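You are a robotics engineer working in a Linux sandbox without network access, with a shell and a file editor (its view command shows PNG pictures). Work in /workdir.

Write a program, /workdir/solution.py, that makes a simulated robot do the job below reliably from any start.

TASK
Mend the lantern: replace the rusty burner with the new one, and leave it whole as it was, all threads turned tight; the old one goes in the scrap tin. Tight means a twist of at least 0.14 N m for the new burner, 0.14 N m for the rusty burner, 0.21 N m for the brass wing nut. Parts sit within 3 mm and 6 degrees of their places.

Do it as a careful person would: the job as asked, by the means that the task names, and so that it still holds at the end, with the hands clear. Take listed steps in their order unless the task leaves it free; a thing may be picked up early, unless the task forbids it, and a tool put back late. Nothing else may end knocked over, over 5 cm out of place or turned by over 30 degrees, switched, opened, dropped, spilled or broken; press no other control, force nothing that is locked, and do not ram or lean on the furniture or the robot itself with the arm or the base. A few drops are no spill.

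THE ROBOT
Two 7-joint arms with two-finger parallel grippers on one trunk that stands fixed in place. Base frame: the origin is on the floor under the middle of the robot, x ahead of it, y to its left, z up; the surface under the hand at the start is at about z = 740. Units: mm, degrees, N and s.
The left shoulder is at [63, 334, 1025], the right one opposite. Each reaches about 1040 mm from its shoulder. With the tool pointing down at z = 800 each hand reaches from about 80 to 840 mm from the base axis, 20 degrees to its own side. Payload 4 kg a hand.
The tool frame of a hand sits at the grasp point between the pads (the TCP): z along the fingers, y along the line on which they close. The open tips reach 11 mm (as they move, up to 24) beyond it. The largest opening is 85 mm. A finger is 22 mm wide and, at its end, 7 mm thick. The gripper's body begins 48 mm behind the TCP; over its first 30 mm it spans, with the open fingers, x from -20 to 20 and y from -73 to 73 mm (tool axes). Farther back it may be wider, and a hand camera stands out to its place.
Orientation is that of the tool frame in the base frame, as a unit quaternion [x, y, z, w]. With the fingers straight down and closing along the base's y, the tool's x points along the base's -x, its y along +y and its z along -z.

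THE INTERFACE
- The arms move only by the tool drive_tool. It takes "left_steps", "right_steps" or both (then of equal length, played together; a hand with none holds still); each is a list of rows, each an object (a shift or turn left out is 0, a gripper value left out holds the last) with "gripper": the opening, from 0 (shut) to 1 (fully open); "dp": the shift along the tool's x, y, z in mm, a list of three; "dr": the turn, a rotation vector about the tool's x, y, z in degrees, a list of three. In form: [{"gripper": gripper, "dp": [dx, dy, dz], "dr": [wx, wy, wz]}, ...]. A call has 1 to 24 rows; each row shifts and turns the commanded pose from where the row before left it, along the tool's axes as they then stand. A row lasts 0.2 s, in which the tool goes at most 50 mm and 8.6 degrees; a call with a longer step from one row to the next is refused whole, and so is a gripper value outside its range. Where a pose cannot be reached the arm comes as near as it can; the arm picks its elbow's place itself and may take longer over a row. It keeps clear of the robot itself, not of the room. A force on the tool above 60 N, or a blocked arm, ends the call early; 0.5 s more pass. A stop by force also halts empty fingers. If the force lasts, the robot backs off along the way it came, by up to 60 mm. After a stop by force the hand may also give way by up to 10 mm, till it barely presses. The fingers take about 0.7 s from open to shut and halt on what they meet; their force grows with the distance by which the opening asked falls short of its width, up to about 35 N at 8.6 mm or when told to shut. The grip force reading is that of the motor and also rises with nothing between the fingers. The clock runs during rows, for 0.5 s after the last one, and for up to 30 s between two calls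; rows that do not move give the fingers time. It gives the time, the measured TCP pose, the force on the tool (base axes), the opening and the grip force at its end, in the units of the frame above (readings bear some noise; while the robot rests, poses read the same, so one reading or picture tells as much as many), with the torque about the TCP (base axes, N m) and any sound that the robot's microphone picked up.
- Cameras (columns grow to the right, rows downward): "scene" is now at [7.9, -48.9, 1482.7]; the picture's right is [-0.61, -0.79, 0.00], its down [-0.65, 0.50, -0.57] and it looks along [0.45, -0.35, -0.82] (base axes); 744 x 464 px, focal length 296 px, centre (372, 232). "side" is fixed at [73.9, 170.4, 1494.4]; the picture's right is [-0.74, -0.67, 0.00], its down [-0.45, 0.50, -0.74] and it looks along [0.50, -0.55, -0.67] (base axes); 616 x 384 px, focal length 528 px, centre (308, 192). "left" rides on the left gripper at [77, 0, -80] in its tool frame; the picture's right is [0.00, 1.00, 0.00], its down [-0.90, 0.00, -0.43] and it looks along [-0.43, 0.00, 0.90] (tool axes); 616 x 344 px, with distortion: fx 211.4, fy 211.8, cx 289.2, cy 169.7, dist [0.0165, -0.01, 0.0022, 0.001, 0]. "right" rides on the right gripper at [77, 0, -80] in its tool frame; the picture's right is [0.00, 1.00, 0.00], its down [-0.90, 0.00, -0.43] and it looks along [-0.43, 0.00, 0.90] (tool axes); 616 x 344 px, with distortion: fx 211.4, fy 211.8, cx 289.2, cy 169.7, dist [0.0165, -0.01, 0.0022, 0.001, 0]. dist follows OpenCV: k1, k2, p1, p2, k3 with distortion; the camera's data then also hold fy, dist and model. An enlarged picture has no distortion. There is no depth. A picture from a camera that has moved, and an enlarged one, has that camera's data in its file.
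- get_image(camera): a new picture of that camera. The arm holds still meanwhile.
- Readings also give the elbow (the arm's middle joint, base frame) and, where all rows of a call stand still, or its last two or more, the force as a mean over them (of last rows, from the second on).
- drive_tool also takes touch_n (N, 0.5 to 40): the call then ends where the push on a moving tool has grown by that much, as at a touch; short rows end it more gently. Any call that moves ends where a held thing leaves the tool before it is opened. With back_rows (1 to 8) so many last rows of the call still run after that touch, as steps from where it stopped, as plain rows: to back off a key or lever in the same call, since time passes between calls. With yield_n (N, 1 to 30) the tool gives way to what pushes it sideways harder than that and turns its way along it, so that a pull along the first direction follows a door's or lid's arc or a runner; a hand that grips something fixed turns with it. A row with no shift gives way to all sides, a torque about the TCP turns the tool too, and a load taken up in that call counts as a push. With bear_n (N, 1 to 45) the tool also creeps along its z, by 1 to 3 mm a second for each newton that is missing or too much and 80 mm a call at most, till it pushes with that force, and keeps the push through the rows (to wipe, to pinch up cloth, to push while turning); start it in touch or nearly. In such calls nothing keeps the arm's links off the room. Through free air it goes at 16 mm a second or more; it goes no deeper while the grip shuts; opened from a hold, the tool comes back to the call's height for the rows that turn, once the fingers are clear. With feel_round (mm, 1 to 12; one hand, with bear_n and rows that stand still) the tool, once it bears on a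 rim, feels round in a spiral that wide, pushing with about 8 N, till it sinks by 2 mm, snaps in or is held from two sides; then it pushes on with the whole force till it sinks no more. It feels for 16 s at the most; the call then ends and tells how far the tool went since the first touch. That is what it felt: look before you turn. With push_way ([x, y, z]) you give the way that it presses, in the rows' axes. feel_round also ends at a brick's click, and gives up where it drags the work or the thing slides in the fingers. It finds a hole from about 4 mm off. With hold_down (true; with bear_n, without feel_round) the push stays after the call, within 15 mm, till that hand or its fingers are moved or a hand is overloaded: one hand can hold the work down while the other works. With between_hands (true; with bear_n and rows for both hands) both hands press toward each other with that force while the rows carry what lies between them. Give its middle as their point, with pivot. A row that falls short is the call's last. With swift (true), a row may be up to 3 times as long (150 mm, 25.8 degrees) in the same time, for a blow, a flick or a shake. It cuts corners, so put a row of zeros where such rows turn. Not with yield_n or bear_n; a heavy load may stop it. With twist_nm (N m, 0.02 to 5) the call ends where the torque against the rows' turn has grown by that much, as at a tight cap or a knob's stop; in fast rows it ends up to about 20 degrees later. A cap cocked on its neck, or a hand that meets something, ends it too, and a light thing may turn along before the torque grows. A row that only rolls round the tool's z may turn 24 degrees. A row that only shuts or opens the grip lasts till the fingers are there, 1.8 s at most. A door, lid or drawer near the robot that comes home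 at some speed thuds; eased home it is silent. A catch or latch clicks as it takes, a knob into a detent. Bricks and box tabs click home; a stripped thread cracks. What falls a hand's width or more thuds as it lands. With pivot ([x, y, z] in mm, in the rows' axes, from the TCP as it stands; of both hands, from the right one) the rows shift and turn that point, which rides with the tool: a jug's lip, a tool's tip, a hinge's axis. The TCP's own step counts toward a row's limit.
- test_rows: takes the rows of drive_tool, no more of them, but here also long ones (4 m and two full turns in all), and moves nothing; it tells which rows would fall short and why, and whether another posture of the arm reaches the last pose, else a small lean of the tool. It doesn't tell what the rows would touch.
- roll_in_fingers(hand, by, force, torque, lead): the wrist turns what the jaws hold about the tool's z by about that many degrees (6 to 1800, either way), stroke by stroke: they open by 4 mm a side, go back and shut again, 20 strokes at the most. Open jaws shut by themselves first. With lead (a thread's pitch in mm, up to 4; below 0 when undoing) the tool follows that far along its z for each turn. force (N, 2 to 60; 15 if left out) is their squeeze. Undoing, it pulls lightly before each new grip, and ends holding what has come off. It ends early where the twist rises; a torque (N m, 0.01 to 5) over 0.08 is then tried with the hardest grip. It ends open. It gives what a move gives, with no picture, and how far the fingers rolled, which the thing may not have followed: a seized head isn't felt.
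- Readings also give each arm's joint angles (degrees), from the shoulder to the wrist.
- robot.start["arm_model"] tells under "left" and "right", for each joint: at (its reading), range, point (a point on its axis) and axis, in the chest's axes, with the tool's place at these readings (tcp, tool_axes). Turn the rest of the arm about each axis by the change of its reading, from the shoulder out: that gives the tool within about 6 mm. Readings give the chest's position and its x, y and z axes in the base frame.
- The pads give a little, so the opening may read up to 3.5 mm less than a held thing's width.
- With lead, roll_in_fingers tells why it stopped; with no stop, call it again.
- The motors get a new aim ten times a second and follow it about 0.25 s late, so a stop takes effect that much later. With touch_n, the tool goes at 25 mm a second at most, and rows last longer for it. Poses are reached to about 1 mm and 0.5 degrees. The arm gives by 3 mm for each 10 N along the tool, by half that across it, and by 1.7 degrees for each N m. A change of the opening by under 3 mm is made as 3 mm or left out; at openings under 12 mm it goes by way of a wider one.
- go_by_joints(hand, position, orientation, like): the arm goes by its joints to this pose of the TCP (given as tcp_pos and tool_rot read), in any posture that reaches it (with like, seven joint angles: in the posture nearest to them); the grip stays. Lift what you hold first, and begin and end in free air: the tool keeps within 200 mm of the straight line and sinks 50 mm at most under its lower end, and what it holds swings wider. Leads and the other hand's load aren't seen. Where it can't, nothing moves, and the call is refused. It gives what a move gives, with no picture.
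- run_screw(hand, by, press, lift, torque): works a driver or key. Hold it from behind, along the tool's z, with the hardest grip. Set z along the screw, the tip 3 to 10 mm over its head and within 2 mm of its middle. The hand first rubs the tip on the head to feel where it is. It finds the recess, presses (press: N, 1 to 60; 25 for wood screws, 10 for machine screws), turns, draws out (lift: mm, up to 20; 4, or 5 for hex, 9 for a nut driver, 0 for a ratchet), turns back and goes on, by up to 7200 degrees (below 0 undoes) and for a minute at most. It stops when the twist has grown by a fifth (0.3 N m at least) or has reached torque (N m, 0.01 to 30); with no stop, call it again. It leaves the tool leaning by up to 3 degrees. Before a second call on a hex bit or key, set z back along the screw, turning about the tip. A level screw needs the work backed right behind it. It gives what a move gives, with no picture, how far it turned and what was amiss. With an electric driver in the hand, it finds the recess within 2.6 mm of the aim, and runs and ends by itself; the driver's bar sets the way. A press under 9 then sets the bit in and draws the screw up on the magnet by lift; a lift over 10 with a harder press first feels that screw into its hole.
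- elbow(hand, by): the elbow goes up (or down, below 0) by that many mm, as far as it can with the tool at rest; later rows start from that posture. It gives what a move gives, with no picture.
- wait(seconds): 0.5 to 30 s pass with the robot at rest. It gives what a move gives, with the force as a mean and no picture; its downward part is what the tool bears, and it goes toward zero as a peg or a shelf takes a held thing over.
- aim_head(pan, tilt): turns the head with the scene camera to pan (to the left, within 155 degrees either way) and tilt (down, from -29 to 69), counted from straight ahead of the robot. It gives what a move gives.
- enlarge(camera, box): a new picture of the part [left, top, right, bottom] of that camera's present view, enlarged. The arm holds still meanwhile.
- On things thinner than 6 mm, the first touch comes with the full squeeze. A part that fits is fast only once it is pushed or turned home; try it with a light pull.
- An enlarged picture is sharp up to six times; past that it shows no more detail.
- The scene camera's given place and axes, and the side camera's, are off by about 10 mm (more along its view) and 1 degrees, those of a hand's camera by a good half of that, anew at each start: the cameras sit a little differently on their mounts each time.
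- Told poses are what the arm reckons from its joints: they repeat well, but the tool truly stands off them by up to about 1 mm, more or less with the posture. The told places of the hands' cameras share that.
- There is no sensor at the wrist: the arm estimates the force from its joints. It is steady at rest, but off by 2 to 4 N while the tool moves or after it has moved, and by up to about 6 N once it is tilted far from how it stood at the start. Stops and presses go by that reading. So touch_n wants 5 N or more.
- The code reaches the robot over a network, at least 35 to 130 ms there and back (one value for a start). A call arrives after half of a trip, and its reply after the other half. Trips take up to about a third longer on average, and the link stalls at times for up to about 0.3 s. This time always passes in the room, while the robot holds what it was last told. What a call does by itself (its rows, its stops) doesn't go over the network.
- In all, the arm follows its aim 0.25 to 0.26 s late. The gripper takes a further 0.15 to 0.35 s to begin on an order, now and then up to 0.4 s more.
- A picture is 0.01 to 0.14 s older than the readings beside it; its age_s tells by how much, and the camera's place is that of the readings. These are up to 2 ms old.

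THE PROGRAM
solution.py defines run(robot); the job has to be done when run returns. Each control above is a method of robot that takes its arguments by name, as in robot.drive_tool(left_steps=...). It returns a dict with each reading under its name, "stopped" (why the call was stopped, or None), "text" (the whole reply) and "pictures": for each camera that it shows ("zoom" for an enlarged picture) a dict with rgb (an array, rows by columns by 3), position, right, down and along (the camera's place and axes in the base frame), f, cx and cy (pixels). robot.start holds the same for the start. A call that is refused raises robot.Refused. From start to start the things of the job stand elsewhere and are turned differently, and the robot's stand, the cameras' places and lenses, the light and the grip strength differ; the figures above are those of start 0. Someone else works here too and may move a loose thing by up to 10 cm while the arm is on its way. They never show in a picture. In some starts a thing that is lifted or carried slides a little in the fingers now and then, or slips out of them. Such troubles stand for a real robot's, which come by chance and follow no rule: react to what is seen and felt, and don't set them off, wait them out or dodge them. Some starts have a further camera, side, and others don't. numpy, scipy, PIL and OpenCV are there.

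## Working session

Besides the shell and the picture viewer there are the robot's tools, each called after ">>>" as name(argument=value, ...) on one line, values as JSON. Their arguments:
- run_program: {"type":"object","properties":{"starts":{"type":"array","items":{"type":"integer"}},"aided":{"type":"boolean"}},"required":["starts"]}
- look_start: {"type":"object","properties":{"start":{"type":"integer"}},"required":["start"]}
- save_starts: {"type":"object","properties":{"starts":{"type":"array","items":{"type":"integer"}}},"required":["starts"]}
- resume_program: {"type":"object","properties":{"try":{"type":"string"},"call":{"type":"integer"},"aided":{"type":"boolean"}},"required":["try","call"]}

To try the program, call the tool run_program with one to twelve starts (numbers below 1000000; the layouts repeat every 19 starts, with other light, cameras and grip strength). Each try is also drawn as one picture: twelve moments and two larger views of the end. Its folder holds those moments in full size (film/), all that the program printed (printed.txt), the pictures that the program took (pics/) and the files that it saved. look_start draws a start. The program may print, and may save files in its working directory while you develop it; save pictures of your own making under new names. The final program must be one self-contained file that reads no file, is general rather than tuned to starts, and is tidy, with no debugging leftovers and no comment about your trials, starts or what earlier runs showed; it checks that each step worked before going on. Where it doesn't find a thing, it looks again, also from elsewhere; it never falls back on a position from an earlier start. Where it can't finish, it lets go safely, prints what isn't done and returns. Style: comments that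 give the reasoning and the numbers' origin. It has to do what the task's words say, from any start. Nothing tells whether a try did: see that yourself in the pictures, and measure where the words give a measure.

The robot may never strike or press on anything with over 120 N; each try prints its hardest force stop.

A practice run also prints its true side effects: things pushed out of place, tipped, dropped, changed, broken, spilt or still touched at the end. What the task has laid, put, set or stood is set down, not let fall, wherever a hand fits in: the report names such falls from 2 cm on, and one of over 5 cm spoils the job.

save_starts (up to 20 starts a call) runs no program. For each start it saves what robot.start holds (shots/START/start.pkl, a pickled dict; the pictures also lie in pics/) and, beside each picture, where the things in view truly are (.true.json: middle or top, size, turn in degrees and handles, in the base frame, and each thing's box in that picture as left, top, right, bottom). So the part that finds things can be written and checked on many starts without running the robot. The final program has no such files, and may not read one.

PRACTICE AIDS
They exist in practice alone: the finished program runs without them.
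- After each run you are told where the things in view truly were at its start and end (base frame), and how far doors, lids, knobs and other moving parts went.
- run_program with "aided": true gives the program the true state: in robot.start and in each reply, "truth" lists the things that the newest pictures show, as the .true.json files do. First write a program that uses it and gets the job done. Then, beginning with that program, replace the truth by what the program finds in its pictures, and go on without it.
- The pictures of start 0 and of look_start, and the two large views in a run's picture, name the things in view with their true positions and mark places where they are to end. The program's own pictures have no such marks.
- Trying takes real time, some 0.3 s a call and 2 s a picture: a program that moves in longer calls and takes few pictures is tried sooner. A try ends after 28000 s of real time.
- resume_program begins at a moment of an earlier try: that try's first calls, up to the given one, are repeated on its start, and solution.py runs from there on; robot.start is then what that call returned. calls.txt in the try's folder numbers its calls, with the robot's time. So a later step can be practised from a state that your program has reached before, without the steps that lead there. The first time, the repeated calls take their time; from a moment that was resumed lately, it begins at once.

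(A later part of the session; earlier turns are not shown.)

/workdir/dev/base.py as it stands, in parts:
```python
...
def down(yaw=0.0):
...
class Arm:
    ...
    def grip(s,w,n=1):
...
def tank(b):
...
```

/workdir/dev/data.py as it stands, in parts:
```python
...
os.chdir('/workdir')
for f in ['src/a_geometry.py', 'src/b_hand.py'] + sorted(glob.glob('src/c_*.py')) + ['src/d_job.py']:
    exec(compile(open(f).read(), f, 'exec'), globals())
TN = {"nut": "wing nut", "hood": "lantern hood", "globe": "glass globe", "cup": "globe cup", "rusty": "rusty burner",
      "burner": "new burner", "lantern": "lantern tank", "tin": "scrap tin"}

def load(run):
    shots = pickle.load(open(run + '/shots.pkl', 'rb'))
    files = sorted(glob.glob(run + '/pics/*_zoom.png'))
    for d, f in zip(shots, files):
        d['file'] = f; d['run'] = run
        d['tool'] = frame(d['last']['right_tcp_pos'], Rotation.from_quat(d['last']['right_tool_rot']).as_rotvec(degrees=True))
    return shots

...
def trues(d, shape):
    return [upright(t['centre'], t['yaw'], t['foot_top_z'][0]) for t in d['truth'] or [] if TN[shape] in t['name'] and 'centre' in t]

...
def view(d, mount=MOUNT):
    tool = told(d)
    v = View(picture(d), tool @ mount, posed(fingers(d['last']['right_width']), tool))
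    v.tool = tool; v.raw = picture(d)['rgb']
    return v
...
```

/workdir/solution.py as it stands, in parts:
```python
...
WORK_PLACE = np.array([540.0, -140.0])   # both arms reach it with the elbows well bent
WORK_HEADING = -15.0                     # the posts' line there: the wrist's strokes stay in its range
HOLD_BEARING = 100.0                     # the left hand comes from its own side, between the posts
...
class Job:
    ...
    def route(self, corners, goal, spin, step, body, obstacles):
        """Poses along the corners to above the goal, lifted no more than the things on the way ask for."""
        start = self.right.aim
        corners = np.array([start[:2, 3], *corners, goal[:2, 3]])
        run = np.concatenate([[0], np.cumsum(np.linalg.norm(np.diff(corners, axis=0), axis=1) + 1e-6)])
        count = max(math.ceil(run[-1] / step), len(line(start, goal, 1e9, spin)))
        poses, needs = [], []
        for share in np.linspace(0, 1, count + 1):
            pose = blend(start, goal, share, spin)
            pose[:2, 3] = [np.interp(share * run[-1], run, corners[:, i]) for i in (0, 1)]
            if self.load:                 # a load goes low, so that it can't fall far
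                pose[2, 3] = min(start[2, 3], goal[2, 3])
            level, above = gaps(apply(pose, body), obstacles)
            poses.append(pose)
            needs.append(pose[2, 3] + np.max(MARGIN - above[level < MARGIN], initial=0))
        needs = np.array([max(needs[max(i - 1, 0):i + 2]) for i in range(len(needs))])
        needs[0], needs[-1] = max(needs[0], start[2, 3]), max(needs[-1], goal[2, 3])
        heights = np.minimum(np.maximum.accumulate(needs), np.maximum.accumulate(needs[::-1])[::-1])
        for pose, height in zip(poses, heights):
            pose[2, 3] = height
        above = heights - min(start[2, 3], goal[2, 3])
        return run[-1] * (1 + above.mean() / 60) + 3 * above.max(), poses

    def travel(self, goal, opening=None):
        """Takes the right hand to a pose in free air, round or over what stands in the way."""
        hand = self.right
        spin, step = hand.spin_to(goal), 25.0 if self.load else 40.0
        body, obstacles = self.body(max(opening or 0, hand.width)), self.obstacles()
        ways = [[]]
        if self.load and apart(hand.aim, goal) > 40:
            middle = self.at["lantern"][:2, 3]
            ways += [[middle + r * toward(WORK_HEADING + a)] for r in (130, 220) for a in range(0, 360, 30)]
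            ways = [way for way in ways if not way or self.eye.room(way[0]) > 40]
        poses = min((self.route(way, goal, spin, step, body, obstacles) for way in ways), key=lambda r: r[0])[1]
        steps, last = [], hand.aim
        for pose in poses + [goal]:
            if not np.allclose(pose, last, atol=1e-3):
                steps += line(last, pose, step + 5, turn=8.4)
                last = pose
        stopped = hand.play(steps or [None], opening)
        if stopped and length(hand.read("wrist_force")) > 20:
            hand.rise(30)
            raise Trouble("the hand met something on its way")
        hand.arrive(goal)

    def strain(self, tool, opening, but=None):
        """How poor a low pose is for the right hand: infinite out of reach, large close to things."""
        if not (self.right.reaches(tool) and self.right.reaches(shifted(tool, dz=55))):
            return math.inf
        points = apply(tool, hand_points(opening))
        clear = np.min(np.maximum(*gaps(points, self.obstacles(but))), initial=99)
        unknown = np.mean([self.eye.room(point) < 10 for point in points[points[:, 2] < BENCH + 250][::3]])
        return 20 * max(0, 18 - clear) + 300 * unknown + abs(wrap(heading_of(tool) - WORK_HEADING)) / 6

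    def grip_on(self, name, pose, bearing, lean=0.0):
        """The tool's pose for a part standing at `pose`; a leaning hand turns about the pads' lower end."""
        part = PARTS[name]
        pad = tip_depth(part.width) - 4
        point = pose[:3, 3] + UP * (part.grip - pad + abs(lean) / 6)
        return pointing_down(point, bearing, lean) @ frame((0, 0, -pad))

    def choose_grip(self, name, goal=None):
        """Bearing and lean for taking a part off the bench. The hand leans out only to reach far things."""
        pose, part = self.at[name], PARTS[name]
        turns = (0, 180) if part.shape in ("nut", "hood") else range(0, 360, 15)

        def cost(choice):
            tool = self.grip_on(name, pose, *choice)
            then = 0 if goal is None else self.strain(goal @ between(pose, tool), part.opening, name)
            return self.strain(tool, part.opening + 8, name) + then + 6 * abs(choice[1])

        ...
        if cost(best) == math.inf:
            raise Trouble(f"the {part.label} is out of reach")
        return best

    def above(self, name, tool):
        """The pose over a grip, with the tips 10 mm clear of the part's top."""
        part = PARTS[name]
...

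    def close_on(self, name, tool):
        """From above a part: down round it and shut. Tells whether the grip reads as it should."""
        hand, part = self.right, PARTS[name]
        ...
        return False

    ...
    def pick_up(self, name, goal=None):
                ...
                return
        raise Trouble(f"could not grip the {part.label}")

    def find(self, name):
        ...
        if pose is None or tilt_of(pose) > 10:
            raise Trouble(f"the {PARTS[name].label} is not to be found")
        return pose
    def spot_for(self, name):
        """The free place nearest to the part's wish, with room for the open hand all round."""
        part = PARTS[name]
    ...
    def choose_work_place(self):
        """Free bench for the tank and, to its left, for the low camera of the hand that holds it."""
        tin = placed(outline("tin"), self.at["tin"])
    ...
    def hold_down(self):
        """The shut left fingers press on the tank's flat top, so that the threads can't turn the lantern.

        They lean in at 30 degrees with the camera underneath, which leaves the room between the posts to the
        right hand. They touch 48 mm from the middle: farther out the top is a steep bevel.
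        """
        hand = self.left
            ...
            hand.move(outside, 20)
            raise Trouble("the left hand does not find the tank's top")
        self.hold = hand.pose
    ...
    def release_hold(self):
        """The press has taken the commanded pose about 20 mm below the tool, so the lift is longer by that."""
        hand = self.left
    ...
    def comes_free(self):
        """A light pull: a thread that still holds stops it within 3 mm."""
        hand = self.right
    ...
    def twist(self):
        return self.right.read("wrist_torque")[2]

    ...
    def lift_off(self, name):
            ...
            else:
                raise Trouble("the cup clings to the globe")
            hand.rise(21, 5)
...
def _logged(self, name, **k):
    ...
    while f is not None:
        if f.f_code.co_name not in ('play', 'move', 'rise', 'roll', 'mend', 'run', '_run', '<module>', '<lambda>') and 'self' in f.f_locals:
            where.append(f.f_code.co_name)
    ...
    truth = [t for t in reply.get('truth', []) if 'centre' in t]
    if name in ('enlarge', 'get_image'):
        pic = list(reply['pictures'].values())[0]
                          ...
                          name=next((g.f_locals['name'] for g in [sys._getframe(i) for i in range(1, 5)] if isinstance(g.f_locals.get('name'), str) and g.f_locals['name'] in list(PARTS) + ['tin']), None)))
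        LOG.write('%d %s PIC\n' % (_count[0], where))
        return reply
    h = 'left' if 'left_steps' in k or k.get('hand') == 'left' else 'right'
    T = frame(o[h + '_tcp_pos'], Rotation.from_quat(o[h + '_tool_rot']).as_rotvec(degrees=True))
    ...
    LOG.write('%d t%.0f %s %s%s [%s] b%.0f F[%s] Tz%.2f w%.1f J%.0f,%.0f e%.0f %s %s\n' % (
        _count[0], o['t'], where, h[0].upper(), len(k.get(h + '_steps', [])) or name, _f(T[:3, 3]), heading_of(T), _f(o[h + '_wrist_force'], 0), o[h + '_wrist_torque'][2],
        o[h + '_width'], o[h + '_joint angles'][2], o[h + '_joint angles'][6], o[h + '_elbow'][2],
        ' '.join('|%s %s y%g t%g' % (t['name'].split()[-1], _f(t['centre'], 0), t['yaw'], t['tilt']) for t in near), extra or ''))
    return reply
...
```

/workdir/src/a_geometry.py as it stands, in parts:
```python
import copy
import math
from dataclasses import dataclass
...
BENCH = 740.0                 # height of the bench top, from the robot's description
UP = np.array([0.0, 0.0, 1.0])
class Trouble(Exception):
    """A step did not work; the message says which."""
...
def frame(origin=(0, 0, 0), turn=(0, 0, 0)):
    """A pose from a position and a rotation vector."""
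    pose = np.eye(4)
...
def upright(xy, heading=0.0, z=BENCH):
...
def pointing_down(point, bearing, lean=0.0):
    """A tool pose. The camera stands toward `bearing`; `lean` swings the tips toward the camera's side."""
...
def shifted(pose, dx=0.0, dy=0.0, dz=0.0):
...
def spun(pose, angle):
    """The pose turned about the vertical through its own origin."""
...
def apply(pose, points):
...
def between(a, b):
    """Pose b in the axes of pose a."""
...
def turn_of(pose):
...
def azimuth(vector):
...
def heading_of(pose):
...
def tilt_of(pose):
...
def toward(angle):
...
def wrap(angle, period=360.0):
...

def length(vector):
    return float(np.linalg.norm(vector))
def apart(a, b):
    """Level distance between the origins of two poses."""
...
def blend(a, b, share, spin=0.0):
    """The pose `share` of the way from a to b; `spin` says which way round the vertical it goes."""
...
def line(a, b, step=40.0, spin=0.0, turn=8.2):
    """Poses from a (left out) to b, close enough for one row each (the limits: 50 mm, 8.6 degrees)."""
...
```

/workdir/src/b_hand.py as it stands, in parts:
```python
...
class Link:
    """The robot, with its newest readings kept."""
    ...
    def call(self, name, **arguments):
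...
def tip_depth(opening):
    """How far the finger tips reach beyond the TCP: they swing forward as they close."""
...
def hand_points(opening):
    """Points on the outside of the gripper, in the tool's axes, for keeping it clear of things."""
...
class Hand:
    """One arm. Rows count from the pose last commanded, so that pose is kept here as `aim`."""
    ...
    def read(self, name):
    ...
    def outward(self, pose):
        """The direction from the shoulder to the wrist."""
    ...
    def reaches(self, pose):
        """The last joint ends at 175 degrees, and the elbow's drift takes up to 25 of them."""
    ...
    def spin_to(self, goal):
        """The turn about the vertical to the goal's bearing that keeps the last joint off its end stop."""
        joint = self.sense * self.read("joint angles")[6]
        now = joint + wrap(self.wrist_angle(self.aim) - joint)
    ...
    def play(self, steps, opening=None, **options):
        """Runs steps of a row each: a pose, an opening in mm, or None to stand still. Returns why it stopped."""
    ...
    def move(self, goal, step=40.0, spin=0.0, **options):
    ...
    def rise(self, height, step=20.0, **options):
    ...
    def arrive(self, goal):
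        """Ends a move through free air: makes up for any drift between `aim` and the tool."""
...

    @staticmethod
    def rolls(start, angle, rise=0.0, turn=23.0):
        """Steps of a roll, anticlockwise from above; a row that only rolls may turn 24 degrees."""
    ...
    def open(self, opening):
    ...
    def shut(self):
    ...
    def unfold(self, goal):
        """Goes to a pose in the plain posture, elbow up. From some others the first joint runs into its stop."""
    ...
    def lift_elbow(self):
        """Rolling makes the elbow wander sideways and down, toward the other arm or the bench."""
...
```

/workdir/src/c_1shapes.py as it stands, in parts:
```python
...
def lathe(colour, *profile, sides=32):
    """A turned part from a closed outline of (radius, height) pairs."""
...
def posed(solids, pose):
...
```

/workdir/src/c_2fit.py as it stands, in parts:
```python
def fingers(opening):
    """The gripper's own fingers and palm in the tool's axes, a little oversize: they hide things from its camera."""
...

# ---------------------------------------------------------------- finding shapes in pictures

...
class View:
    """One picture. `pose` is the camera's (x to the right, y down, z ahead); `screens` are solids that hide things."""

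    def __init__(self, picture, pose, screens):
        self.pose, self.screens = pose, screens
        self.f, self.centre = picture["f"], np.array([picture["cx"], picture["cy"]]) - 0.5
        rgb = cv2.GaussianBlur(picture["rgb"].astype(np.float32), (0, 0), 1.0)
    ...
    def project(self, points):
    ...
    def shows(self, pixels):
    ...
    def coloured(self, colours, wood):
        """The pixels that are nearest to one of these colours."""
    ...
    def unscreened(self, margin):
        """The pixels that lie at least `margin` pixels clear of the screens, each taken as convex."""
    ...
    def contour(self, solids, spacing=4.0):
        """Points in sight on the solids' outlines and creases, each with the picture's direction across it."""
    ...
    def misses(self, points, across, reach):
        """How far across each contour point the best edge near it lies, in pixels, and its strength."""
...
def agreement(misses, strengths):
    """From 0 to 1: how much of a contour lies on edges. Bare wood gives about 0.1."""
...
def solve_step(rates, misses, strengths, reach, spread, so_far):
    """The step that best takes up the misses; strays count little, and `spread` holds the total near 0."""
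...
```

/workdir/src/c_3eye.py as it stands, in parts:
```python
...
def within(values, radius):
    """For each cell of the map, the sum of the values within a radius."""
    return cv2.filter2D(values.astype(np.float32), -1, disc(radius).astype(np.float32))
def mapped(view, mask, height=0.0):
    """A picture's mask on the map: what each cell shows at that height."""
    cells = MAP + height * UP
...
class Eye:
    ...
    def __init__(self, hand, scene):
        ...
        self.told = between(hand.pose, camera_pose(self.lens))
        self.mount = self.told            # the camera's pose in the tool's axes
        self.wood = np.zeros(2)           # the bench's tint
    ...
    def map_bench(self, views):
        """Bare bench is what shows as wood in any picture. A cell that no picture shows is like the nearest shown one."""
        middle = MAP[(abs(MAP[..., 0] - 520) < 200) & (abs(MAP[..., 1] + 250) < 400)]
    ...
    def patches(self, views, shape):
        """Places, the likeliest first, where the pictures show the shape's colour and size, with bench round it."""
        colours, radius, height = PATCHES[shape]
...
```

View /workdir/tmp/o.png

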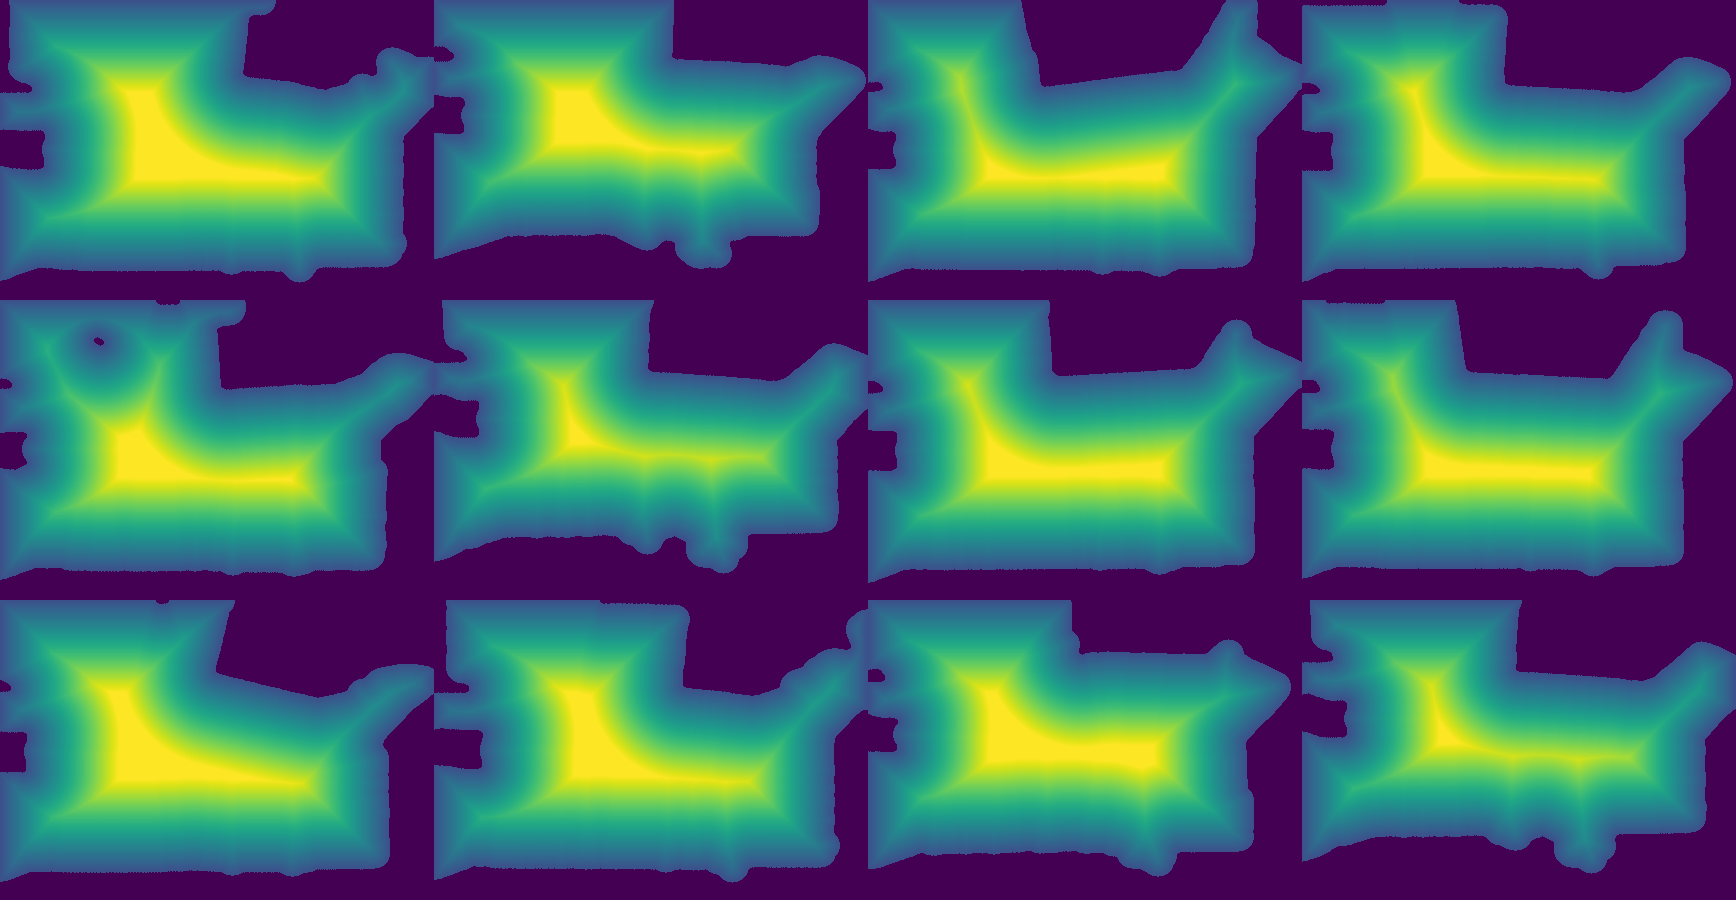

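```bash
cd /workdir && grep -n "hold_down\|release_hold" runs/034_start11/log.txt | cut -c1-200; grep -n "put on\|felt\|in hand" runs/034_start11/log.txt runs/034_start6/log.txt | cut -c1-150 | head -40; grep -n "put_on" runs/034_start11/log.txt | cut -c1-210 | head -30; tail -n 3 runs/034_start{3,6,21}/log.txt | cut -c1-200
```

```text
46:46 t83 hold_down L8 [514.9 22.1 979.1] b100 F[0 0 -2] Tz-0.04 w0.0 J-38,-51 e1360 |nut 482 -104 896 y-15 t0 |tank 540 -119 820 y-15 t0 
47:47 t85 hold_down/lift_elbow Lelbow [514.4 21.6 979.6] b100 F[-1 0 -2] Tz0.00 w0.0 J-20,-46 e1377 |nut 482 -104 896 y-15 t0 |tank 540 -119 820 y-15 t0 
48:48 t86 hold_down L5 [515.2 21.4 869.0] b100 F[2 -0 -2] Tz-0.12 w0.0 J-21,-23 e1305 |nut 482 -104 896 y-15 t0 |tank 540 -119 820 y-15 t0 
49:49 t88 hold_down L5 [529.5 -57.5 811.3] b100 F[-0 -2 -1] Tz-0.03 w0.0 J-23,-14 e1247 |burner 540 -119 802 y-15 t0 |tank 540 -119 820 y-15 t0 
50:50 t90 hold_down L10 [528.9 -56.7 797.7] b100 F[1 0 1] Tz0.01 w0.0 J-22,-12 e1236 |burner 540 -119 802 y-15 t0 |tank 540 -119 820 y-15 t0 ['stopped in row 10 (left hand): the force on the tool chan
51:51 t92 hold_down L5 [529.0 -56.7 796.8] b98 F[-7 10 32] Tz-0.03 w0.0 J-22,-9 e1229 |burner 541 -120 802 y-15 t0 |tank 541 -120 820 y-15 t0 
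52:52 t93 hold_down L3 [528.9 -56.5 796.7] b98 F[-1 4 31] Tz0.06 w0.0 J-22,-8 e1227 |burner 541 -120 802 y-15 t0 |tank 541 -120 820 y-15 t0 
53:53 t94 hold_down L3 [528.9 -56.5 796.7] b97 F[-1 2 32] Tz0.10 w0.0 J-22,-8 e1226 |burner 541 -120 802 y-15 t0 |tank 541 -120 820 y-15 t0 
runs/034_start11/log.txt:226:   # in hand new [-0.4  0.  28.6] [-0.3  0.3 29.5]
runs/034_start11/log.txt:229:   # put on new 0.60
runs/034_start11/log.txt:258:   # in hand cup [-1.   0.  24.1] [-1.   0.2 24.1]
runs/034_start11/log.txt:261:   # put on cup 2.81
runs/034_start11/log.txt:264:   # in hand cup [-1.8  0.  24.2] [-1.   0.  24.1]
runs/034_start11/log.txt:267:   # put on cup 2.70
runs/034_start11/log.txt:270:   # in hand cup [-1.5  0.  24.1] [-1.8  0.  24.2]
runs/034_start11/log.txt:273:   # put on cup 2.71
runs/034_start11/log.txt:276:   # in hand cup [-0.9  0.  24.2] [-1.5  0.  24.1]
runs/034_start11/log.txt:279:   # put on cup 2.50
runs/034_start11/log.txt:282:   # in hand cup [-1.8  0.  24.2] [-0.9  0.  24.2]
runs/034_start11/log.txt:285:   # put on cup 2.71
runs/034_start6/log.txt:220:   # in hand new [-0.5  0.  29.3] [-0.1  0.1 29. ]
runs/034_start6/log.txt:223:   # put on new -0.40
runs/034_start6/log.txt:276:   # in hand cup [-0.   0.  23.2] [-0.1 -0.2 23.6]
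runs/034_start6/log.txt:279:   # put on cup -0.40
runs/034_start6/log.txt:292:   # in hand globe [ 0.6  0.  85.2] [-0.   0.8 84.9]
runs/034_start6/log.txt:295:   # put on globe -0.40
runs/034_start6/log.txt:308:   # in hand hood [-0.7  0.  49.2] [-0.7  0.5 48.7]
runs/034_start6/log.txt:311:   # put on hood -0.40
runs/034_start6/log.txt:325:   # in hand near nut [-0.1  0.  26.5] [ 0.2  0.2 26.5]
runs/034_start6/log.txt:328:   # put on near nut -0.10
runs/034_start6/log.txt:369:   # in hand far nut [-0.2  0.  26.6] [-0.8  0.7 26.9]
runs/034_start6/log.txt:372:   # put on far nut 0.10
224:223 t507 put_on/travel R18 [541.0 -120.7 840.6] b35 F[0 0 -0] Tz-0.20 w34.0 J-6,8 e1342 |tank 541 -122 820 y-15 t0 |tank 541 -122 820 y-15 t0 
225:224 put_on/in_hand/shoot PIC
227:225 t509 put_on R5 [541.4 -121.8 828.4] b35 F[1 -2 -1] Tz0.01 w34.0 J-6,8 e1337 |burner 541 -122 818 y-56 t0 |tank 541 -122 820 y-15 t0 
228:226 t511 put_on R8 [540.9 -121.9 817.2] b35 F[4 0 -1] Tz-0.34 w34.0 J-6,7 e1332 |burner 541 -122 807 y-56 t0 |tank 541 -122 820 y-15 t0 ['stopped in row 8 (right hand): the force on the tool changed by as m
256:249 t551 refit/put_on/travel R19 [540.9 -122.2 863.1] b-45 F[-0 -0 -3] Tz-0.18 w54.4 J25,-53 e1344 |cup 540 -122 845 y-15 t0 |tank 541 -122 820 y-15 t0 
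257:250 put_on/in_hand/shoot PIC
259:251 t553 refit/put_on R4 [541.1 -122.4 850.7] b-45 F[-0 0 -1] Tz-0.08 w54.4 J26,-52 e1338 |tank 541 -122 820 y-15 t0 |tank 541 -122 820 y-15 t0 
260:252 t557 refit/put_on R17 [540.8 -122.3 825.9] b-45 F[-0 -1 -0] Tz-0.21 w54.4 J25,-51 e1328 |burner 541 -122 805 y-117 t0 |tank 541 -122 820 y-15 t0 ['stopped in row 17 (right hand): the force on the tool c
262:253 t559 refit/put_on R10 [540.8 -122.4 863.2] b-45 F[-1 -0 -3] Tz-0.44 w54.4 J26,-53 e1343 |cup 540 -121 846 y-15 t0 |tank 541 -122 820 y-15 t0 
263:254 put_on/in_hand/shoot PIC
265:255 t561 refit/put_on R4 [542.4 -122.7 850.8] b-45 F[0 -2 0] Tz0.02 w54.4 J25,-52 e1338 |tank 541 -122 820 y-15 t0 |tank 541 -122 820 y-15 t0 
266:256 t564 refit/put_on R17 [541.7 -122.3 825.9] b-45 F[0 -2 -1] Tz-0.18 w54.4 J24,-52 e1328 |burner 541 -122 805 y-117 t0 |tank 541 -122 820 y-15 t0 ['stopped in row 17 (right hand): the force on the tool ch
268:257 t567 refit/put_on R10 [542.2 -122.6 863.1] b-45 F[-0 0 -3] Tz-0.27 w54.4 J26,-53 e1343 |cup 541 -122 845 y-15 t0 |tank 541 -122 820 y-15 t0 
269:258 put_on/in_hand/shoot PIC
271:259 t569 refit/put_on R5 [541.4 -122.2 850.7] b-45 F[-2 0 -0] Tz-0.03 w54.4 J25,-52 e1338 |tank 541 -122 820 y-15 t0 |tank 541 -122 820 y-15 t0 
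272:260 t573 refit/put_on R17 [542.0 -123.0 825.8] b-45 F[-0 -1 -0] Tz-0.32 w54.4 J24,-52 e1328 |burner 541 -122 805 y-117 t0 |tank 541 -122 820 y-15 t0 ['stopped in row 16 (right hand): the force on the tool c
274:261 t575 refit/put_on R10 [541.6 -123.3 863.2] b-45 F[0 -0 -4] Tz-0.31 w54.4 J25,-53 e1344 |cup 541 -123 845 y-15 t0 |tank 541 -122 820 y-15 t0 
275:262 put_on/in_hand/shoot PIC
277:263 t577 refit/put_on R4 [541.2 -122.8 850.5] b-45 F[0 -2 -1] Tz0.11 w54.4 J25,-53 e1339 |tank 541 -122 820 y-15 t0 |tank 541 -122 820 y-15 t0 
278:264 t580 refit/put_on R17 [541.1 -122.9 825.7] b-45 F[1 -0 -0] Tz-0.07 w54.4 J24,-52 e1329 |burner 541 -122 805 y-117 t0 |tank 541 -122 820 y-15 t0 ['stopped in row 17 (right hand): the force on the tool ch
280:265 t583 refit/put_on R10 [541.5 -122.7 863.2] b-45 F[-1 -1 -3] Tz-0.16 w54.4 J25,-53 e1344 |cup 540 -122 845 y-15 t0 |tank 541 -122 820 y-15 t0 
281:266 put_on/in_hand/shoot PIC
283:267 t584 refit/put_on R4 [542.1 -123.9 850.7] b-45 F[-0 -1 -0] Tz-0.14 w54.4 J24,-53 e1339 |tank 541 -122 820 y-15 t0 |tank 541 -122 820 y-15 t0 
284:268 t588 refit/put_on R17 [541.9 -122.4 825.9] b-45 F[2 -2 -2] Tz-0.11 w54.4 J24,-52 e1329 |burner 541 -122 805 y-117 t0 |tank 541 -122 820 y-15 t0 ['stopped in row 16 (right hand): the force on the tool ch
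286:269 t591 refit/put_on R10 [542.0 -122.5 863.2] b-45 F[0 -1 -3] Tz-0.36 w54.4 J25,-53 e1344 |cup 542 -122 845 y-15 t0 |tank 541 -122 820 y-15 t0 
298:    self.put_on(name, heading_of(self.at["lantern"]) - (0 if name == "hood" else 30), hover, 0, 2.5)
300:  File "solution.py", line 874, in put_on
==> runs/034_start3/log.txt <==
409 t928 carry_lantern/set_down R4 [695.3 -170.2 977.6] b-19 F[1 1 -1] Tz-0.18 w70.8 J6,-31 e1272 |hood 697 -169 913 y-49 t0 |tank 696 -169 820 y-49 t0 
410 find/on_bench/shoot PIC
411 t931  R9 [402.8 -350.9 1079.1] b-19 F[1 -1 1] Tz-0.17 w70.8 J11,-14 e1444 |burner 626 -400 763 y-158 t0 |tank 696 -169 820 y-49 t0 

==> runs/034_start6/log.txt <==
393 t930 carry_lantern/set_down R4 [701.8 -137.3 979.3] b-49 F[1 -0 2] Tz-0.17 w71.0 J15,-65 e1272 |hood 704 -139 913 y-80 t0 |tank 703 -139 820 y-80 t0 
394 find/on_bench/shoot PIC
395 t933  R10 [400.8 -350.4 1078.7] b-49 F[2 0 -0] Tz0.03 w71.0 J18,-44 e1445 |nut 714 -199 896 y31 t0 |tank 703 -139 820 y-80 t0 

==> runs/034_start21/log.txt <==
  File "solution.py", line 874, in put_on
    raise Trouble(f"the {PARTS[name].label} does not go on")
<run_path>.Trouble: the hood does not go on
```

```bash
cd /workdir && cp -r src src_old1 && rm src/c_3eye.py && cat > src/c_3scene.py <<'EOF'


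# ---------------------------------------------------------------- what is where

@dataclass(frozen=True)
class Thread:
    pitch: float              # mm a turn
    run: float                # degrees from its mouth to tight
    low: float                # the wrist's strokes lie between these bearings, counted from the posts' line
    high: float
    lift: float               # how far the open fingers rise to swing back


@dataclass(frozen=True)
class Part:
    """Sizes in mm, heights from the part's own foot; measured in pictures and by the grip."""
    label: str
    shape: str
    radius: float
    height: float
    grip: float               # the TCP's height when it is gripped from above
    pads: float               # the height at which the pads then bear
    width: float              # what the shut grip reads
    opening: float
    seat: tuple = (0, 0, 0)   # its foot in the lantern's axes: x along the posts, z from the bench
    hover: float = 0.0        # this far over its seat it hangs free
    spot: tuple = (0, 0)      # where it is best parked, from the lantern's place of work
    thread: Thread = None

    @property
    def round(self):
        return self.shape in ("globe", "cup", "burner", "rusty")


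WING_NUT = Thread(0.8, 2200, -30, 150, 20)       # half turns, so that the fingers come down beside the wings again
BURNER = Thread(2.0, 920, -55, 52, 0)            # farther round, the fingers would meet the posts
PARTS = {
    "near nut": Part("near wing nut", "nut", 16, 20, 26.5, 6, 13.4, 23, (-60, 0, 146), 21, (-165, 30), WING_NUT),
    "far nut": Part("far wing nut", "nut", 16, 20, 26.5, 6, 13.4, 23, (60, 0, 146), 21, (-165, -80), WING_NUT),
    "hood": Part("hood", "hood", 31, 74, 49, 39.6, 36.7, 55, (0, 0, 136), 22, (-150, -440)),
    "globe": Part("globe", "globe", 28, 82, 85, 70, 42.3, 58, (0, 0, 61), 26, (-70, -170)),
    "cup": Part("globe cup", "cup", 27, 13, 24, 7, 53.5, 66, (0, 0, 59), 28, (-160, -310)),
    "rusty": Part("rusty burner", "rusty", 17, 38, 33, 12, 33.8, 42, (0, 0, 43), 16, (-160, -200), BURNER),
    "new": Part("new burner", "burner", 17, 38, 29, 10, 33.8, 42, (0, 0, 43), 16, (-160, -200), BURNER),
    "lantern": Part("lantern", "lantern", 72, 210, 187, 175.6, 36.7, 62),
    "tin": Part("scrap tin", "tin", 82, 35, 90, 0, 40, 60),                       # only looked at, from this height
}
NUTS = ("near nut", "far nut")
TIN_FLOOR = 4.0


def outline(name):
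    """A thing as upright cylinders: x, y, radius and top, in its own axes."""
    if name == "lantern":
        return [(0, 0, 72, 30), (0, 0, 55, 40), (60, 0, 8, 159), (-60, 0, 8, 159)]
    if name == "hood":
        return [(0, 0, 31, 26), (0, 0, 19, 41), (0, 0, 15, 74)] + [(x, 0, 16, 10) for x in (-60, -40, 40, 60)]
    if name == "tin":
        return [(x, y, 24, 35) for x in (-48, -16, 16, 48) for y in (-33, 0, 33)]
    return [(0, 0, PARTS[name].radius, PARTS[name].height)]


def placed(cylinders, pose):
    cylinders = np.array(cylinders, float)
    tops = apply(pose, cylinders[:, [0, 1, 3]])
    return np.column_stack([tops[:, :2], cylinders[:, 2], tops[:, 2]])


def underside(name):
    """Points round a carried thing's foot, in its own axes."""
    return np.array([(x + r * math.cos(a), y + r * math.sin(a), 0) for x, y, r, _ in outline(name)
                     for a in np.linspace(0, 2 * math.pi, int(6 + r / 3), endpoint=False)])


def gaps(points, cylinders):
    """Level and upright gaps between each point and each cylinder."""
    level = np.hypot(points[:, None, 0] - cylinders[:, 0], points[:, None, 1] - cylinders[:, 1]) - cylinders[:, 2]
    return level, points[:, None, 2] - cylinders[:, 3]


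class Scene:
    """The two hands, and where each thing is believed to be: on the bench, on the lantern or in the right hand."""

    def __init__(self, robot):
        link = Link(robot)
        self.left, self.right = Hand(link, "left"), Hand(link, "right")
        self.at = {}                      # poses on the bench
        self.fitted = {name: frame(PARTS[name].seat) for name in (*NUTS, "hood", "globe", "cup", "rusty")}
        self.load, self.in_hand = None, None          # the part in the right hand, and its pose in the tool's axes
        self.hold = None                  # the left hand's pose while it holds the lantern down

    @property
    def posts(self):
        return heading_of(self.at["lantern"])

    def pose_of(self, name):
        if name == self.load:
            return self.right.pose @ self.in_hand
        return self.pose_of("lantern") @ self.fitted[name] if name in self.fitted else self.at[name]

    def seat_of(self, name):
        return self.at["lantern"] @ frame(PARTS[name].seat)

    def forget(self, name):
        self.at.pop(name, None)
        self.fitted.pop(name, None)

    def members(self, name):
        """What counts as the thing in a picture. The hood and the nuts hide the lantern's posts and stand in for them."""
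        return [name] + [other for other in ("hood", *NUTS) if name == "lantern" and other in self.fitted]

    def shape_of(self, name):
        return SHAPES[PARTS[name].shape] + [solid for other in self.members(name)[1:]
                                            for solid in posed(SHAPES[PARTS[other].shape], self.fitted[other])]

    def solids(self, but):
        """All that may hide the thing named from the right hand's camera, except that hand itself."""
        names = {*self.at, self.load} - {None}
        names = (names | set(self.fitted) if "lantern" in names else names) - set(self.members(but))
        forearm = lathe("dark", (0, -450), (70, -450), (70, -75), (0, -75), sides=12)
        return posed([*fingers(self.left.width), forearm], self.left.pose) \
            + [solid for name in sorted(names) for solid in posed(SHAPES[PARTS[name].shape], self.pose_of(name))]

    def obstacles(self, but=None):
        names = [name for name in self.at if name != but]
        if "lantern" in names:
            names += [name for name in self.fitted if name != but]
        found = [placed(outline(name), self.pose_of(name)) for name in names]
        if self.hold is not None:         # the upper side of the leaning left hand, from its tips to its wrist
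            found.append(placed([(-11, 0, 12, 14), (-14, 0, 22, -12), (-16, 0, 35, -36), (-54, 0, 45, -85),
                                 (-54, 0, 55, -125), (-55, 0, 55, -200), (-70, 0, 70, -300)], self.hold))
        return np.vstack(found) if found else np.zeros((0, 4))
EOF
cat > src/c_4eye.py <<'EOF'


# ---------------------------------------------------------------- the eye

# The patch that each shape makes on the bench: its colours, radius and height.
PATCHES = {"lantern": (["blue"], 62, 30), "hood": (["blue"], 27, 15), "tin": (["red"], 48, 20),
           "globe": (["glass", "steel"], 24, 35), "cup": (["glass", "steel"], 24, 6),
           "burner": (["brass"], 15, 15), "rusty": (["rust"], 15, 15), "nut": (["brass"], 8, 9)}
CELL = 3.0                    # the map of the bench covers all that the right arm can reach
MAP = np.stack(np.meshgrid(np.arange(100, 1000, CELL), np.arange(-900, 400, CELL), BENCH, indexing="ij"), -1)[:, :, 0]


def camera_pose(picture):
    pose = frame(picture["position"])
    pose[:3, :3] = Rotation.from_matrix(np.column_stack([picture[key] for key in ("right", "down", "along")])).as_matrix()
    return pose


def disc(radius):
    return cv2.getStructuringElement(cv2.MORPH_ELLIPSE, (2 * round(radius / CELL) + 1,) * 2)


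def within(values, radius):
    """For each cell of the map, the sum of the values within a radius."""
    return cv2.filter2D(values.astype(np.float32), -1, disc(radius).astype(np.float32))


def clearance(cells):
    """For each cell of the map, how far it is to the nearest one that isn't among these."""
    return CELL * ndimage.distance_transform_edt(np.pad(cells, 1))[1:-1, 1:-1]


def mapped(view, mask, height=0.0):
    """A picture's mask on the map: what each cell shows at that height."""
    cells = MAP + height * UP
    pixels = view.project(cells)
    columns, rows = np.int32(pixels.round().clip(0, view.size - 1)).transpose(2, 0, 1)
    return mask[rows, columns] & view.shows(pixels) & (view.local(cells)[..., 2] > 30)


def all_ways(name, pose):
    """The pose at every heading that looks different; the lantern, the hood, the nuts and the tin repeat by half turns."""
    return [spun(pose, turn) for turn in ([0] if PARTS[name].round else range(-90, 90, 15))]


class Eye:
    """The right hand's camera. It sees a held part and its seat from one place, so its errors cancel."""

    def __init__(self, scene):
        self.scene, self.hand = scene, scene.right
        self.lens = self.hand.link.robot.start["pictures"]["right"]
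        self.told = between(self.hand.pose, camera_pose(self.lens))
        self.mount = self.told            # the camera's pose in the tool's axes
        self.wood = np.zeros(2)           # the bench's tint
        self.bare = self.clear = None     # maps: where bare bench shows, and how far round each cell

    def look(self, solids=(), margin=6.0):
        """An enlarged picture of the place of these solids, or of all that is in sight."""
        size = np.array(self.lens["rgb"].shape[1::-1])
        low, high = np.zeros(2), size
        if solids:
            local = apply(np.linalg.inv(self.hand.pose @ self.mount), np.vstack([s.grid.reshape(-1, 3) for s in solids]))
            depth = np.maximum(local[:, 2:], 20)
            pixels = self.lens["f"] * local[:, :2] / depth + (self.lens["cx"], self.lens["cy"])
            slack = 5 + self.lens["f"] * margin / depth
            low, high = np.clip((pixels - slack).min(axis=0), 0, size - 20), np.clip((pixels + slack).max(axis=0), 20, size)
        picture = self.hand.link.call("enlarge", camera="right", box=[int(v) for v in (*low, *high)])["pictures"]["zoom"]
        tool = camera_pose(picture) @ np.linalg.inv(self.told)      # the camera's axes are told more finely than the
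        tool[:3, 3] = self.hand.pose[:3, 3]                         # tool's, but the moves go by the tool's position
        return View(picture, tool, self.hand.width)

    def ready(self, views, name):
        """Brings pictures up to date with the camera's mount and with the known things that may hide the one named."""
        screens = self.scene.solids(but=name)
        for view in views:
            view.pose, view.screens = view.tool @ self.mount, screens + posed(fingers(view.opening), view.tool)
        return views

    # ------------------------------------------------------------ the bench as a whole

    def map_bench(self, views):
        """Bare bench is what shows as wood in any picture. A cell that no picture shows is like the nearest shown one."""
        self.ready(views, None)
        middle = MAP[(abs(MAP[..., 0] - 520) < 200) & (abs(MAP[..., 1] + 250) < 400)]
        tints = [view.tint[tuple(np.int32(pixels[view.shows(pixels)]).T[::-1])]
                 for view in views for pixels in [view.project(middle)]]
        self.wood = np.median(np.vstack(tints), axis=0)
        bare = np.any([mapped(view, np.linalg.norm(view.tint - self.wood, axis=2) < 0.085) for view in views], axis=0)
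        shown = bare | np.any([mapped(view, view.unscreened(8)) for view in views], axis=0)
        bare = bare[tuple(ndimage.distance_transform_edt(~shown, return_distances=False, return_indices=True))]
        self.bare = cv2.morphologyEx(np.uint8(bare), cv2.MORPH_CLOSE, disc(9))      # shuts the joints between the planks
        broad = CELL * ndimage.distance_transform_edt(clearance(self.bare) < 90) <= 90      # drops wood-coloured floor
        self.clear = clearance(broad)

    def room(self, point):
        """How far the bench is bare round a point, the job's own things aside."""
        cell = np.clip(np.round((point[:2] - MAP[0, 0, :2]) / CELL), 0, np.array(MAP.shape[:2]) - 1)
        return float(self.clear[tuple(cell.astype(int))])

    def patches(self, views, shape):
        """Places, the likeliest first, where the pictures show the shape's colour and size, with bench round it."""
        colours, radius, height = PATCHES[shape]
        seen = hits = 0
        for view in views:
            free = view.unscreened(2)
            seen = seen + mapped(view, free, height)
            hits = hits + mapped(view, free & view.coloured(colours, self.wood), height)

        def ring(values, inner, outer):
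            return within(values, outer) - within(values, inner)

        worth = within(hits, radius) / (within(seen, radius) + 0.3 * disc(radius).sum())
        worth -= ring(hits, 1.5 * radius, 2.5 * radius) / (ring(seen, 1.5 * radius, 2.5 * radius) + 1)
        worth *= ring(self.bare, radius + 15, radius + 45) > 0.5 * ring(np.ones_like(self.bare), radius + 15, radius + 45)
        places = []
        while worth.max() > 0.2 and len(places) < 3:
            places.append(MAP[np.unravel_index(worth.argmax(), worth.shape)])
            worth[np.linalg.norm(MAP - places[-1], axis=2) < 2 * radius + 20] = 0
        return places

    def candidates(self, views, name):
        """Rough poses at which a thing may stand. From afar only the large things show their outline."""
        solids = self.scene.shape_of(name)
        for place in self.patches(self.ready(views, name), PARTS[name].shape):
            pose = upright(place)
            if name in ("lantern", "tin"):
                fits = [align(view, solids, all_ways(name, pose), (12, 12, 0, 0, 0, 3))
                        for view in views if view.shows(view.project(place))]
                pose = max(fits, key=lambda fit: fit[1], default=[pose])[0]
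            yield pose

    def calibrate(self, views):
        """Fits the lantern's pose and the camera's mount together. Tells whether all pictures then agree.

        The mount is told only to about 5 mm and half a degree. Its error turns with the wrist and the lantern
        doesn't, which tells the two apart.
        """
        solids, lantern = self.scene.shape_of("lantern"), self.scene.at["lantern"]
        fits = [between(lantern, align(view, solids, [lantern], (7, 7, 0, 0, 0, 3))[0])
                for view in self.ready(views, "lantern")]
        lantern = lantern @ frame(np.mean([fit[:3, 3] for fit in fits], axis=0), np.median([turn_of(f) for f in fits], axis=0))
        spread, total = np.array([50, 50, 0, 0, 0, 20, 2.5, 2.5, 2.5, 0.3, 0.3, 0.3]), np.zeros(12)
        for reach in (14, 14, 10, 10, 7, 5, 4, 3, 3, 2, 2):
            rates, found = [], []
            for view in self.ready(views, "lantern"):
                points, across = view.contour(posed(solids, lantern))
                if len(points) < 12:
                    return False
                rates.append(np.hstack([view.rates(points, across, lantern), -view.rates(points, across, view.pose)]))
                found.append(view.misses(points, across, reach))
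            step = solve_step(np.vstack(rates), *np.hstack(found), reach, spread, total)
            total += step
            lantern, self.mount = lantern @ frame(step[:3], step[3:6]), self.mount @ frame(step[6:9], step[9:])
        self.scene.at["lantern"] = lantern
        if min(agreement(*pair) for pair in found) < 0.4:
            self.mount = self.told
            return False
        return True

    # ------------------------------------------------------------ one thing from close by

    def fit(self, name, solids, guesses, spread, view=None):
        """The pose of the solids near one of the guesses, or None if they aren't there.

        An outline in its true place rates 0.45 or more, and 0.3 at most beside it; clear glass rates lower.
        """
        view = view or self.look(posed(solids, guesses[len(guesses) // 2]), 4 + 2.5 * spread[0] + 3 * (len(guesses) > 1))
        pose, rating = align(*self.ready([view], name), solids, guesses, spread)
        return pose if rating > {"globe": 0.26, "lantern": 0.42}.get(name, 0.35) else None

    def on_bench(self, name, rough=False):
        """Measures a thing that stands on the bench. Tells whether it is there."""
        pose, part = self.scene.at[name], PARTS[name]
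        guesses = all_ways(name, pose) if rough or part.shape == "nut" else [pose]
        leeway = 6 if rough else 3
        pose = self.fit(name, self.scene.shape_of(name), guesses, (leeway, leeway, 0, 0, 0, 0 if part.round else 3))
        if pose is not None:
            self.scene.at[name] = pose
        return pose is not None

    def on_lantern(self, name):
        """Measures a part that sits on the lantern. Tells whether it is there."""
        scene, part = self.scene, PARTS[name]
        seat = scene.seat_of(name)
        spread = (1.2, 1.2, 2.5 if part.thread else 0, 0, 0, 0 if part.round else 3)
        pose = self.fit(name, SHAPES[part.shape], all_ways(name, seat) if part.shape == "nut" else [seat], spread)
        if pose is not None:
            scene.fitted[name] = between(scene.at["lantern"], pose)
        return pose is not None

    def seat(self, name):
        """Where a held part has to go, measured from where the hand now is: the arm's error differs with its posture."""
        scene = self.scene
        lantern = self.fit("lantern", scene.shape_of("lantern"), [scene.at["lantern"]], (1, 1, 0, 0, 0, 0.2))
        if lantern is not None:
            scene.at["lantern"] = lantern
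        seat = scene.seat_of(name)
        if name == "globe":               # the cup has 1 mm of play, and the hood wants the globe in the middle
            seat[:2, 3] = (seat[:2, 3] + scene.pose_of("cup")[:2, 3]) / 2
        elif name in NUTS:
            stud = self.fit("lantern", posed([STUD], frame((0, 0, -PARTS[name].seat[2]))), [seat], (0.6, 0.6, 0, 0, 0, 0))
            seat = seat if stud is None else stud
        return seat

    def in_hand(self):
        """Measures the held part, which can slide between the pads and swing about them. Tells whether it is seen."""
        scene, name = self.scene, self.scene.load
        part = PARTS[name]
        pads = frame((0, 0, part.pads))
        solids, believed = posed(SHAPES[part.shape], np.linalg.inv(pads)), scene.in_hand @ pads
        view = self.look(posed(solids, self.hand.pose @ believed), 8)
        roll = 4 if name == "hood" else 0             # held by a thin rim, the hood can also tip toward a finger
        spin = {"hood": 1, "nut": 8}.get(part.shape, 0)
        pose = self.fit(name, solids, [view.tool @ believed], (0.8, 0.4, 2.5, roll, 4, spin), view)
        if pose is not None and abs(turn_of(between(view.tool @ believed, pose))[1]) < 3:
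            pose = self.fit(name, solids, [view.tool @ believed], (0.8, 0.4, 2.5, roll, 0.3, spin), view)     # mere noise
        if pose is not None:
            scene.in_hand = between(view.tool, pose) @ np.linalg.inv(pads)
        return pose is not None

    def cup_rises(self, height):
        """Whether the cup is seen this high over its seat, rather than on it."""
        cup = self.scene.pose_of("cup")
        view = self.ready([self.look(posed(SHAPES["cup"], shifted(cup, dz=height / 2)), 10)], "cup")[0]
        low, high = (align(view, SHAPES["cup"], [shifted(cup, dz=z)], (0.7, 0.7, 0.5, 0, 0, 0))[1] for z in (0, height))
        return high > low
EOF
python - <<'EOF'
s=open('src/c_2fit.py').read()
s=s.replace('''    """One picture. `pose` is the camera's (x to the right, y down, z ahead); `screens` are solids that hide things."""

    def __init__(self, picture, pose, screens):
        self.pose, self.screens = pose, screens
''','''    """One picture of a hand's camera, with that hand's pose and opening."""

    def __init__(self, picture, tool, opening):
        self.tool, self.opening = tool, opening
        self.pose = None                  # the camera's: x to the right, y down, z ahead
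        self.screens = []                 # solids that hide things
''')
open('src/c_2fit.py','w').write(s)
s=open('dev/data.py').read()
s=s.replace('''    v = View(picture(d), tool @ mount, posed(fingers(d['last']['right_width']), tool))
    v.tool = tool; v.raw''','''    v = View(picture(d), tool, d['last']['right_width'])
    v.pose, v.screens = tool @ mount, posed(fingers(d['last']['right_width']), tool); v.raw''')
open('dev/data.py','w').write(s)
EOF
cat > src/d_job.py <<'EOF'


# ---------------------------------------------------------------- carrying things about

WORK_PLACE = np.array([540.0, -140.0])   # both arms reach it with the elbows well bent
WORK_HEADING = -15.0                     # the posts' line there: the wrist's strokes stay in its range
HOLD_BEARING = 100.0                     # the left hand comes from its own side, between the posts
LOOKOUTS = [(480, -170), (450, -430), (430, 10), (600, -250)]       # each shows most of the bench
MARGIN = 15.0                            # kept round things in travel; the arm's lag cuts corners by less


class Carrier(Scene):
    """The right hand's work on the bench: finding, picking up, travelling and setting down."""

    def __init__(self, robot):
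        super().__init__(robot)
        self.eye = Eye(self)
        self.work = WORK_PLACE

    def route(self, corners, goal, spin, step, body, obstacles):
        """Poses along the corners to above the goal, lifted no more than the things on the way ask for."""
        start = self.right.aim
        corners = np.array([start[:2, 3], *corners, goal[:2, 3]])
        run = np.concatenate([[0], np.cumsum(np.linalg.norm(np.diff(corners, axis=0), axis=1) + 1e-6)])
        count = max(math.ceil(run[-1] / step), len(line(start, goal, 1e9, spin)))
        lowest = min(start[2, 3], goal[2, 3])         # a load goes low, so that it can't fall far
        if not self.load and run[-1] > 30:            # an empty hand goes over any loose part, wherever it has been put
            lowest = max(start[2, 3], goal[2, 3], BENCH + 125)
        poses, needs = [], []
        for share in np.linspace(0, 1, count + 1):
            pose = blend(start, goal, share, spin)
            pose[:3, 3] = [*(np.interp(share * run[-1], run, corners[:, i]) for i in (0, 1)), lowest]
            level, above = gaps(apply(pose, body), obstacles)
            poses.append(pose)
            needs.append(lowest + np.max(MARGIN - above[level < MARGIN], initial=0))
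        needs = np.array([max(needs[max(i - 1, 0):i + 2]) for i in range(len(needs))])
        needs[0], needs[-1] = max(needs[0], start[2, 3]), max(needs[-1], goal[2, 3])
        heights = np.minimum(np.maximum.accumulate(needs), np.maximum.accumulate(needs[::-1])[::-1])
        for pose, height in zip(poses, heights):
            pose[2, 3] = height
        return run[-1] * (1 + (heights.mean() - lowest) / 60) + 3 * (heights.max() - lowest), poses

    def travel(self, goal, opening=None):
        """Takes the right hand to a pose in free air, round or over what stands in the way."""
        hand = self.right
        spin, step = hand.spin_to(goal), 25.0 if self.load else 40.0
        body, obstacles, ways = hand_points(max(opening or 0, hand.width)), self.obstacles(), [[]]
        if self.load:
            body = np.vstack([body, apply(self.in_hand, underside(self.load))])
        if self.load and apart(hand.aim, goal) > 40:
            corners = [self.work + r * toward(WORK_HEADING + a) for r in (130, 220) for a in range(0, 360, 30)]
            ways += [[corner] for corner in corners if self.eye.room(corner) > 70]
        poses = min((self.route(way, goal, spin, step, body, obstacles) for way in ways), key=lambda r: r[0])[1]
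        steps, last = [], hand.aim
        for pose in poses + [goal]:
            if not np.allclose(pose, last, atol=1e-3):
                steps += line(last, pose, step + 5, turn=8.4)
                last = pose
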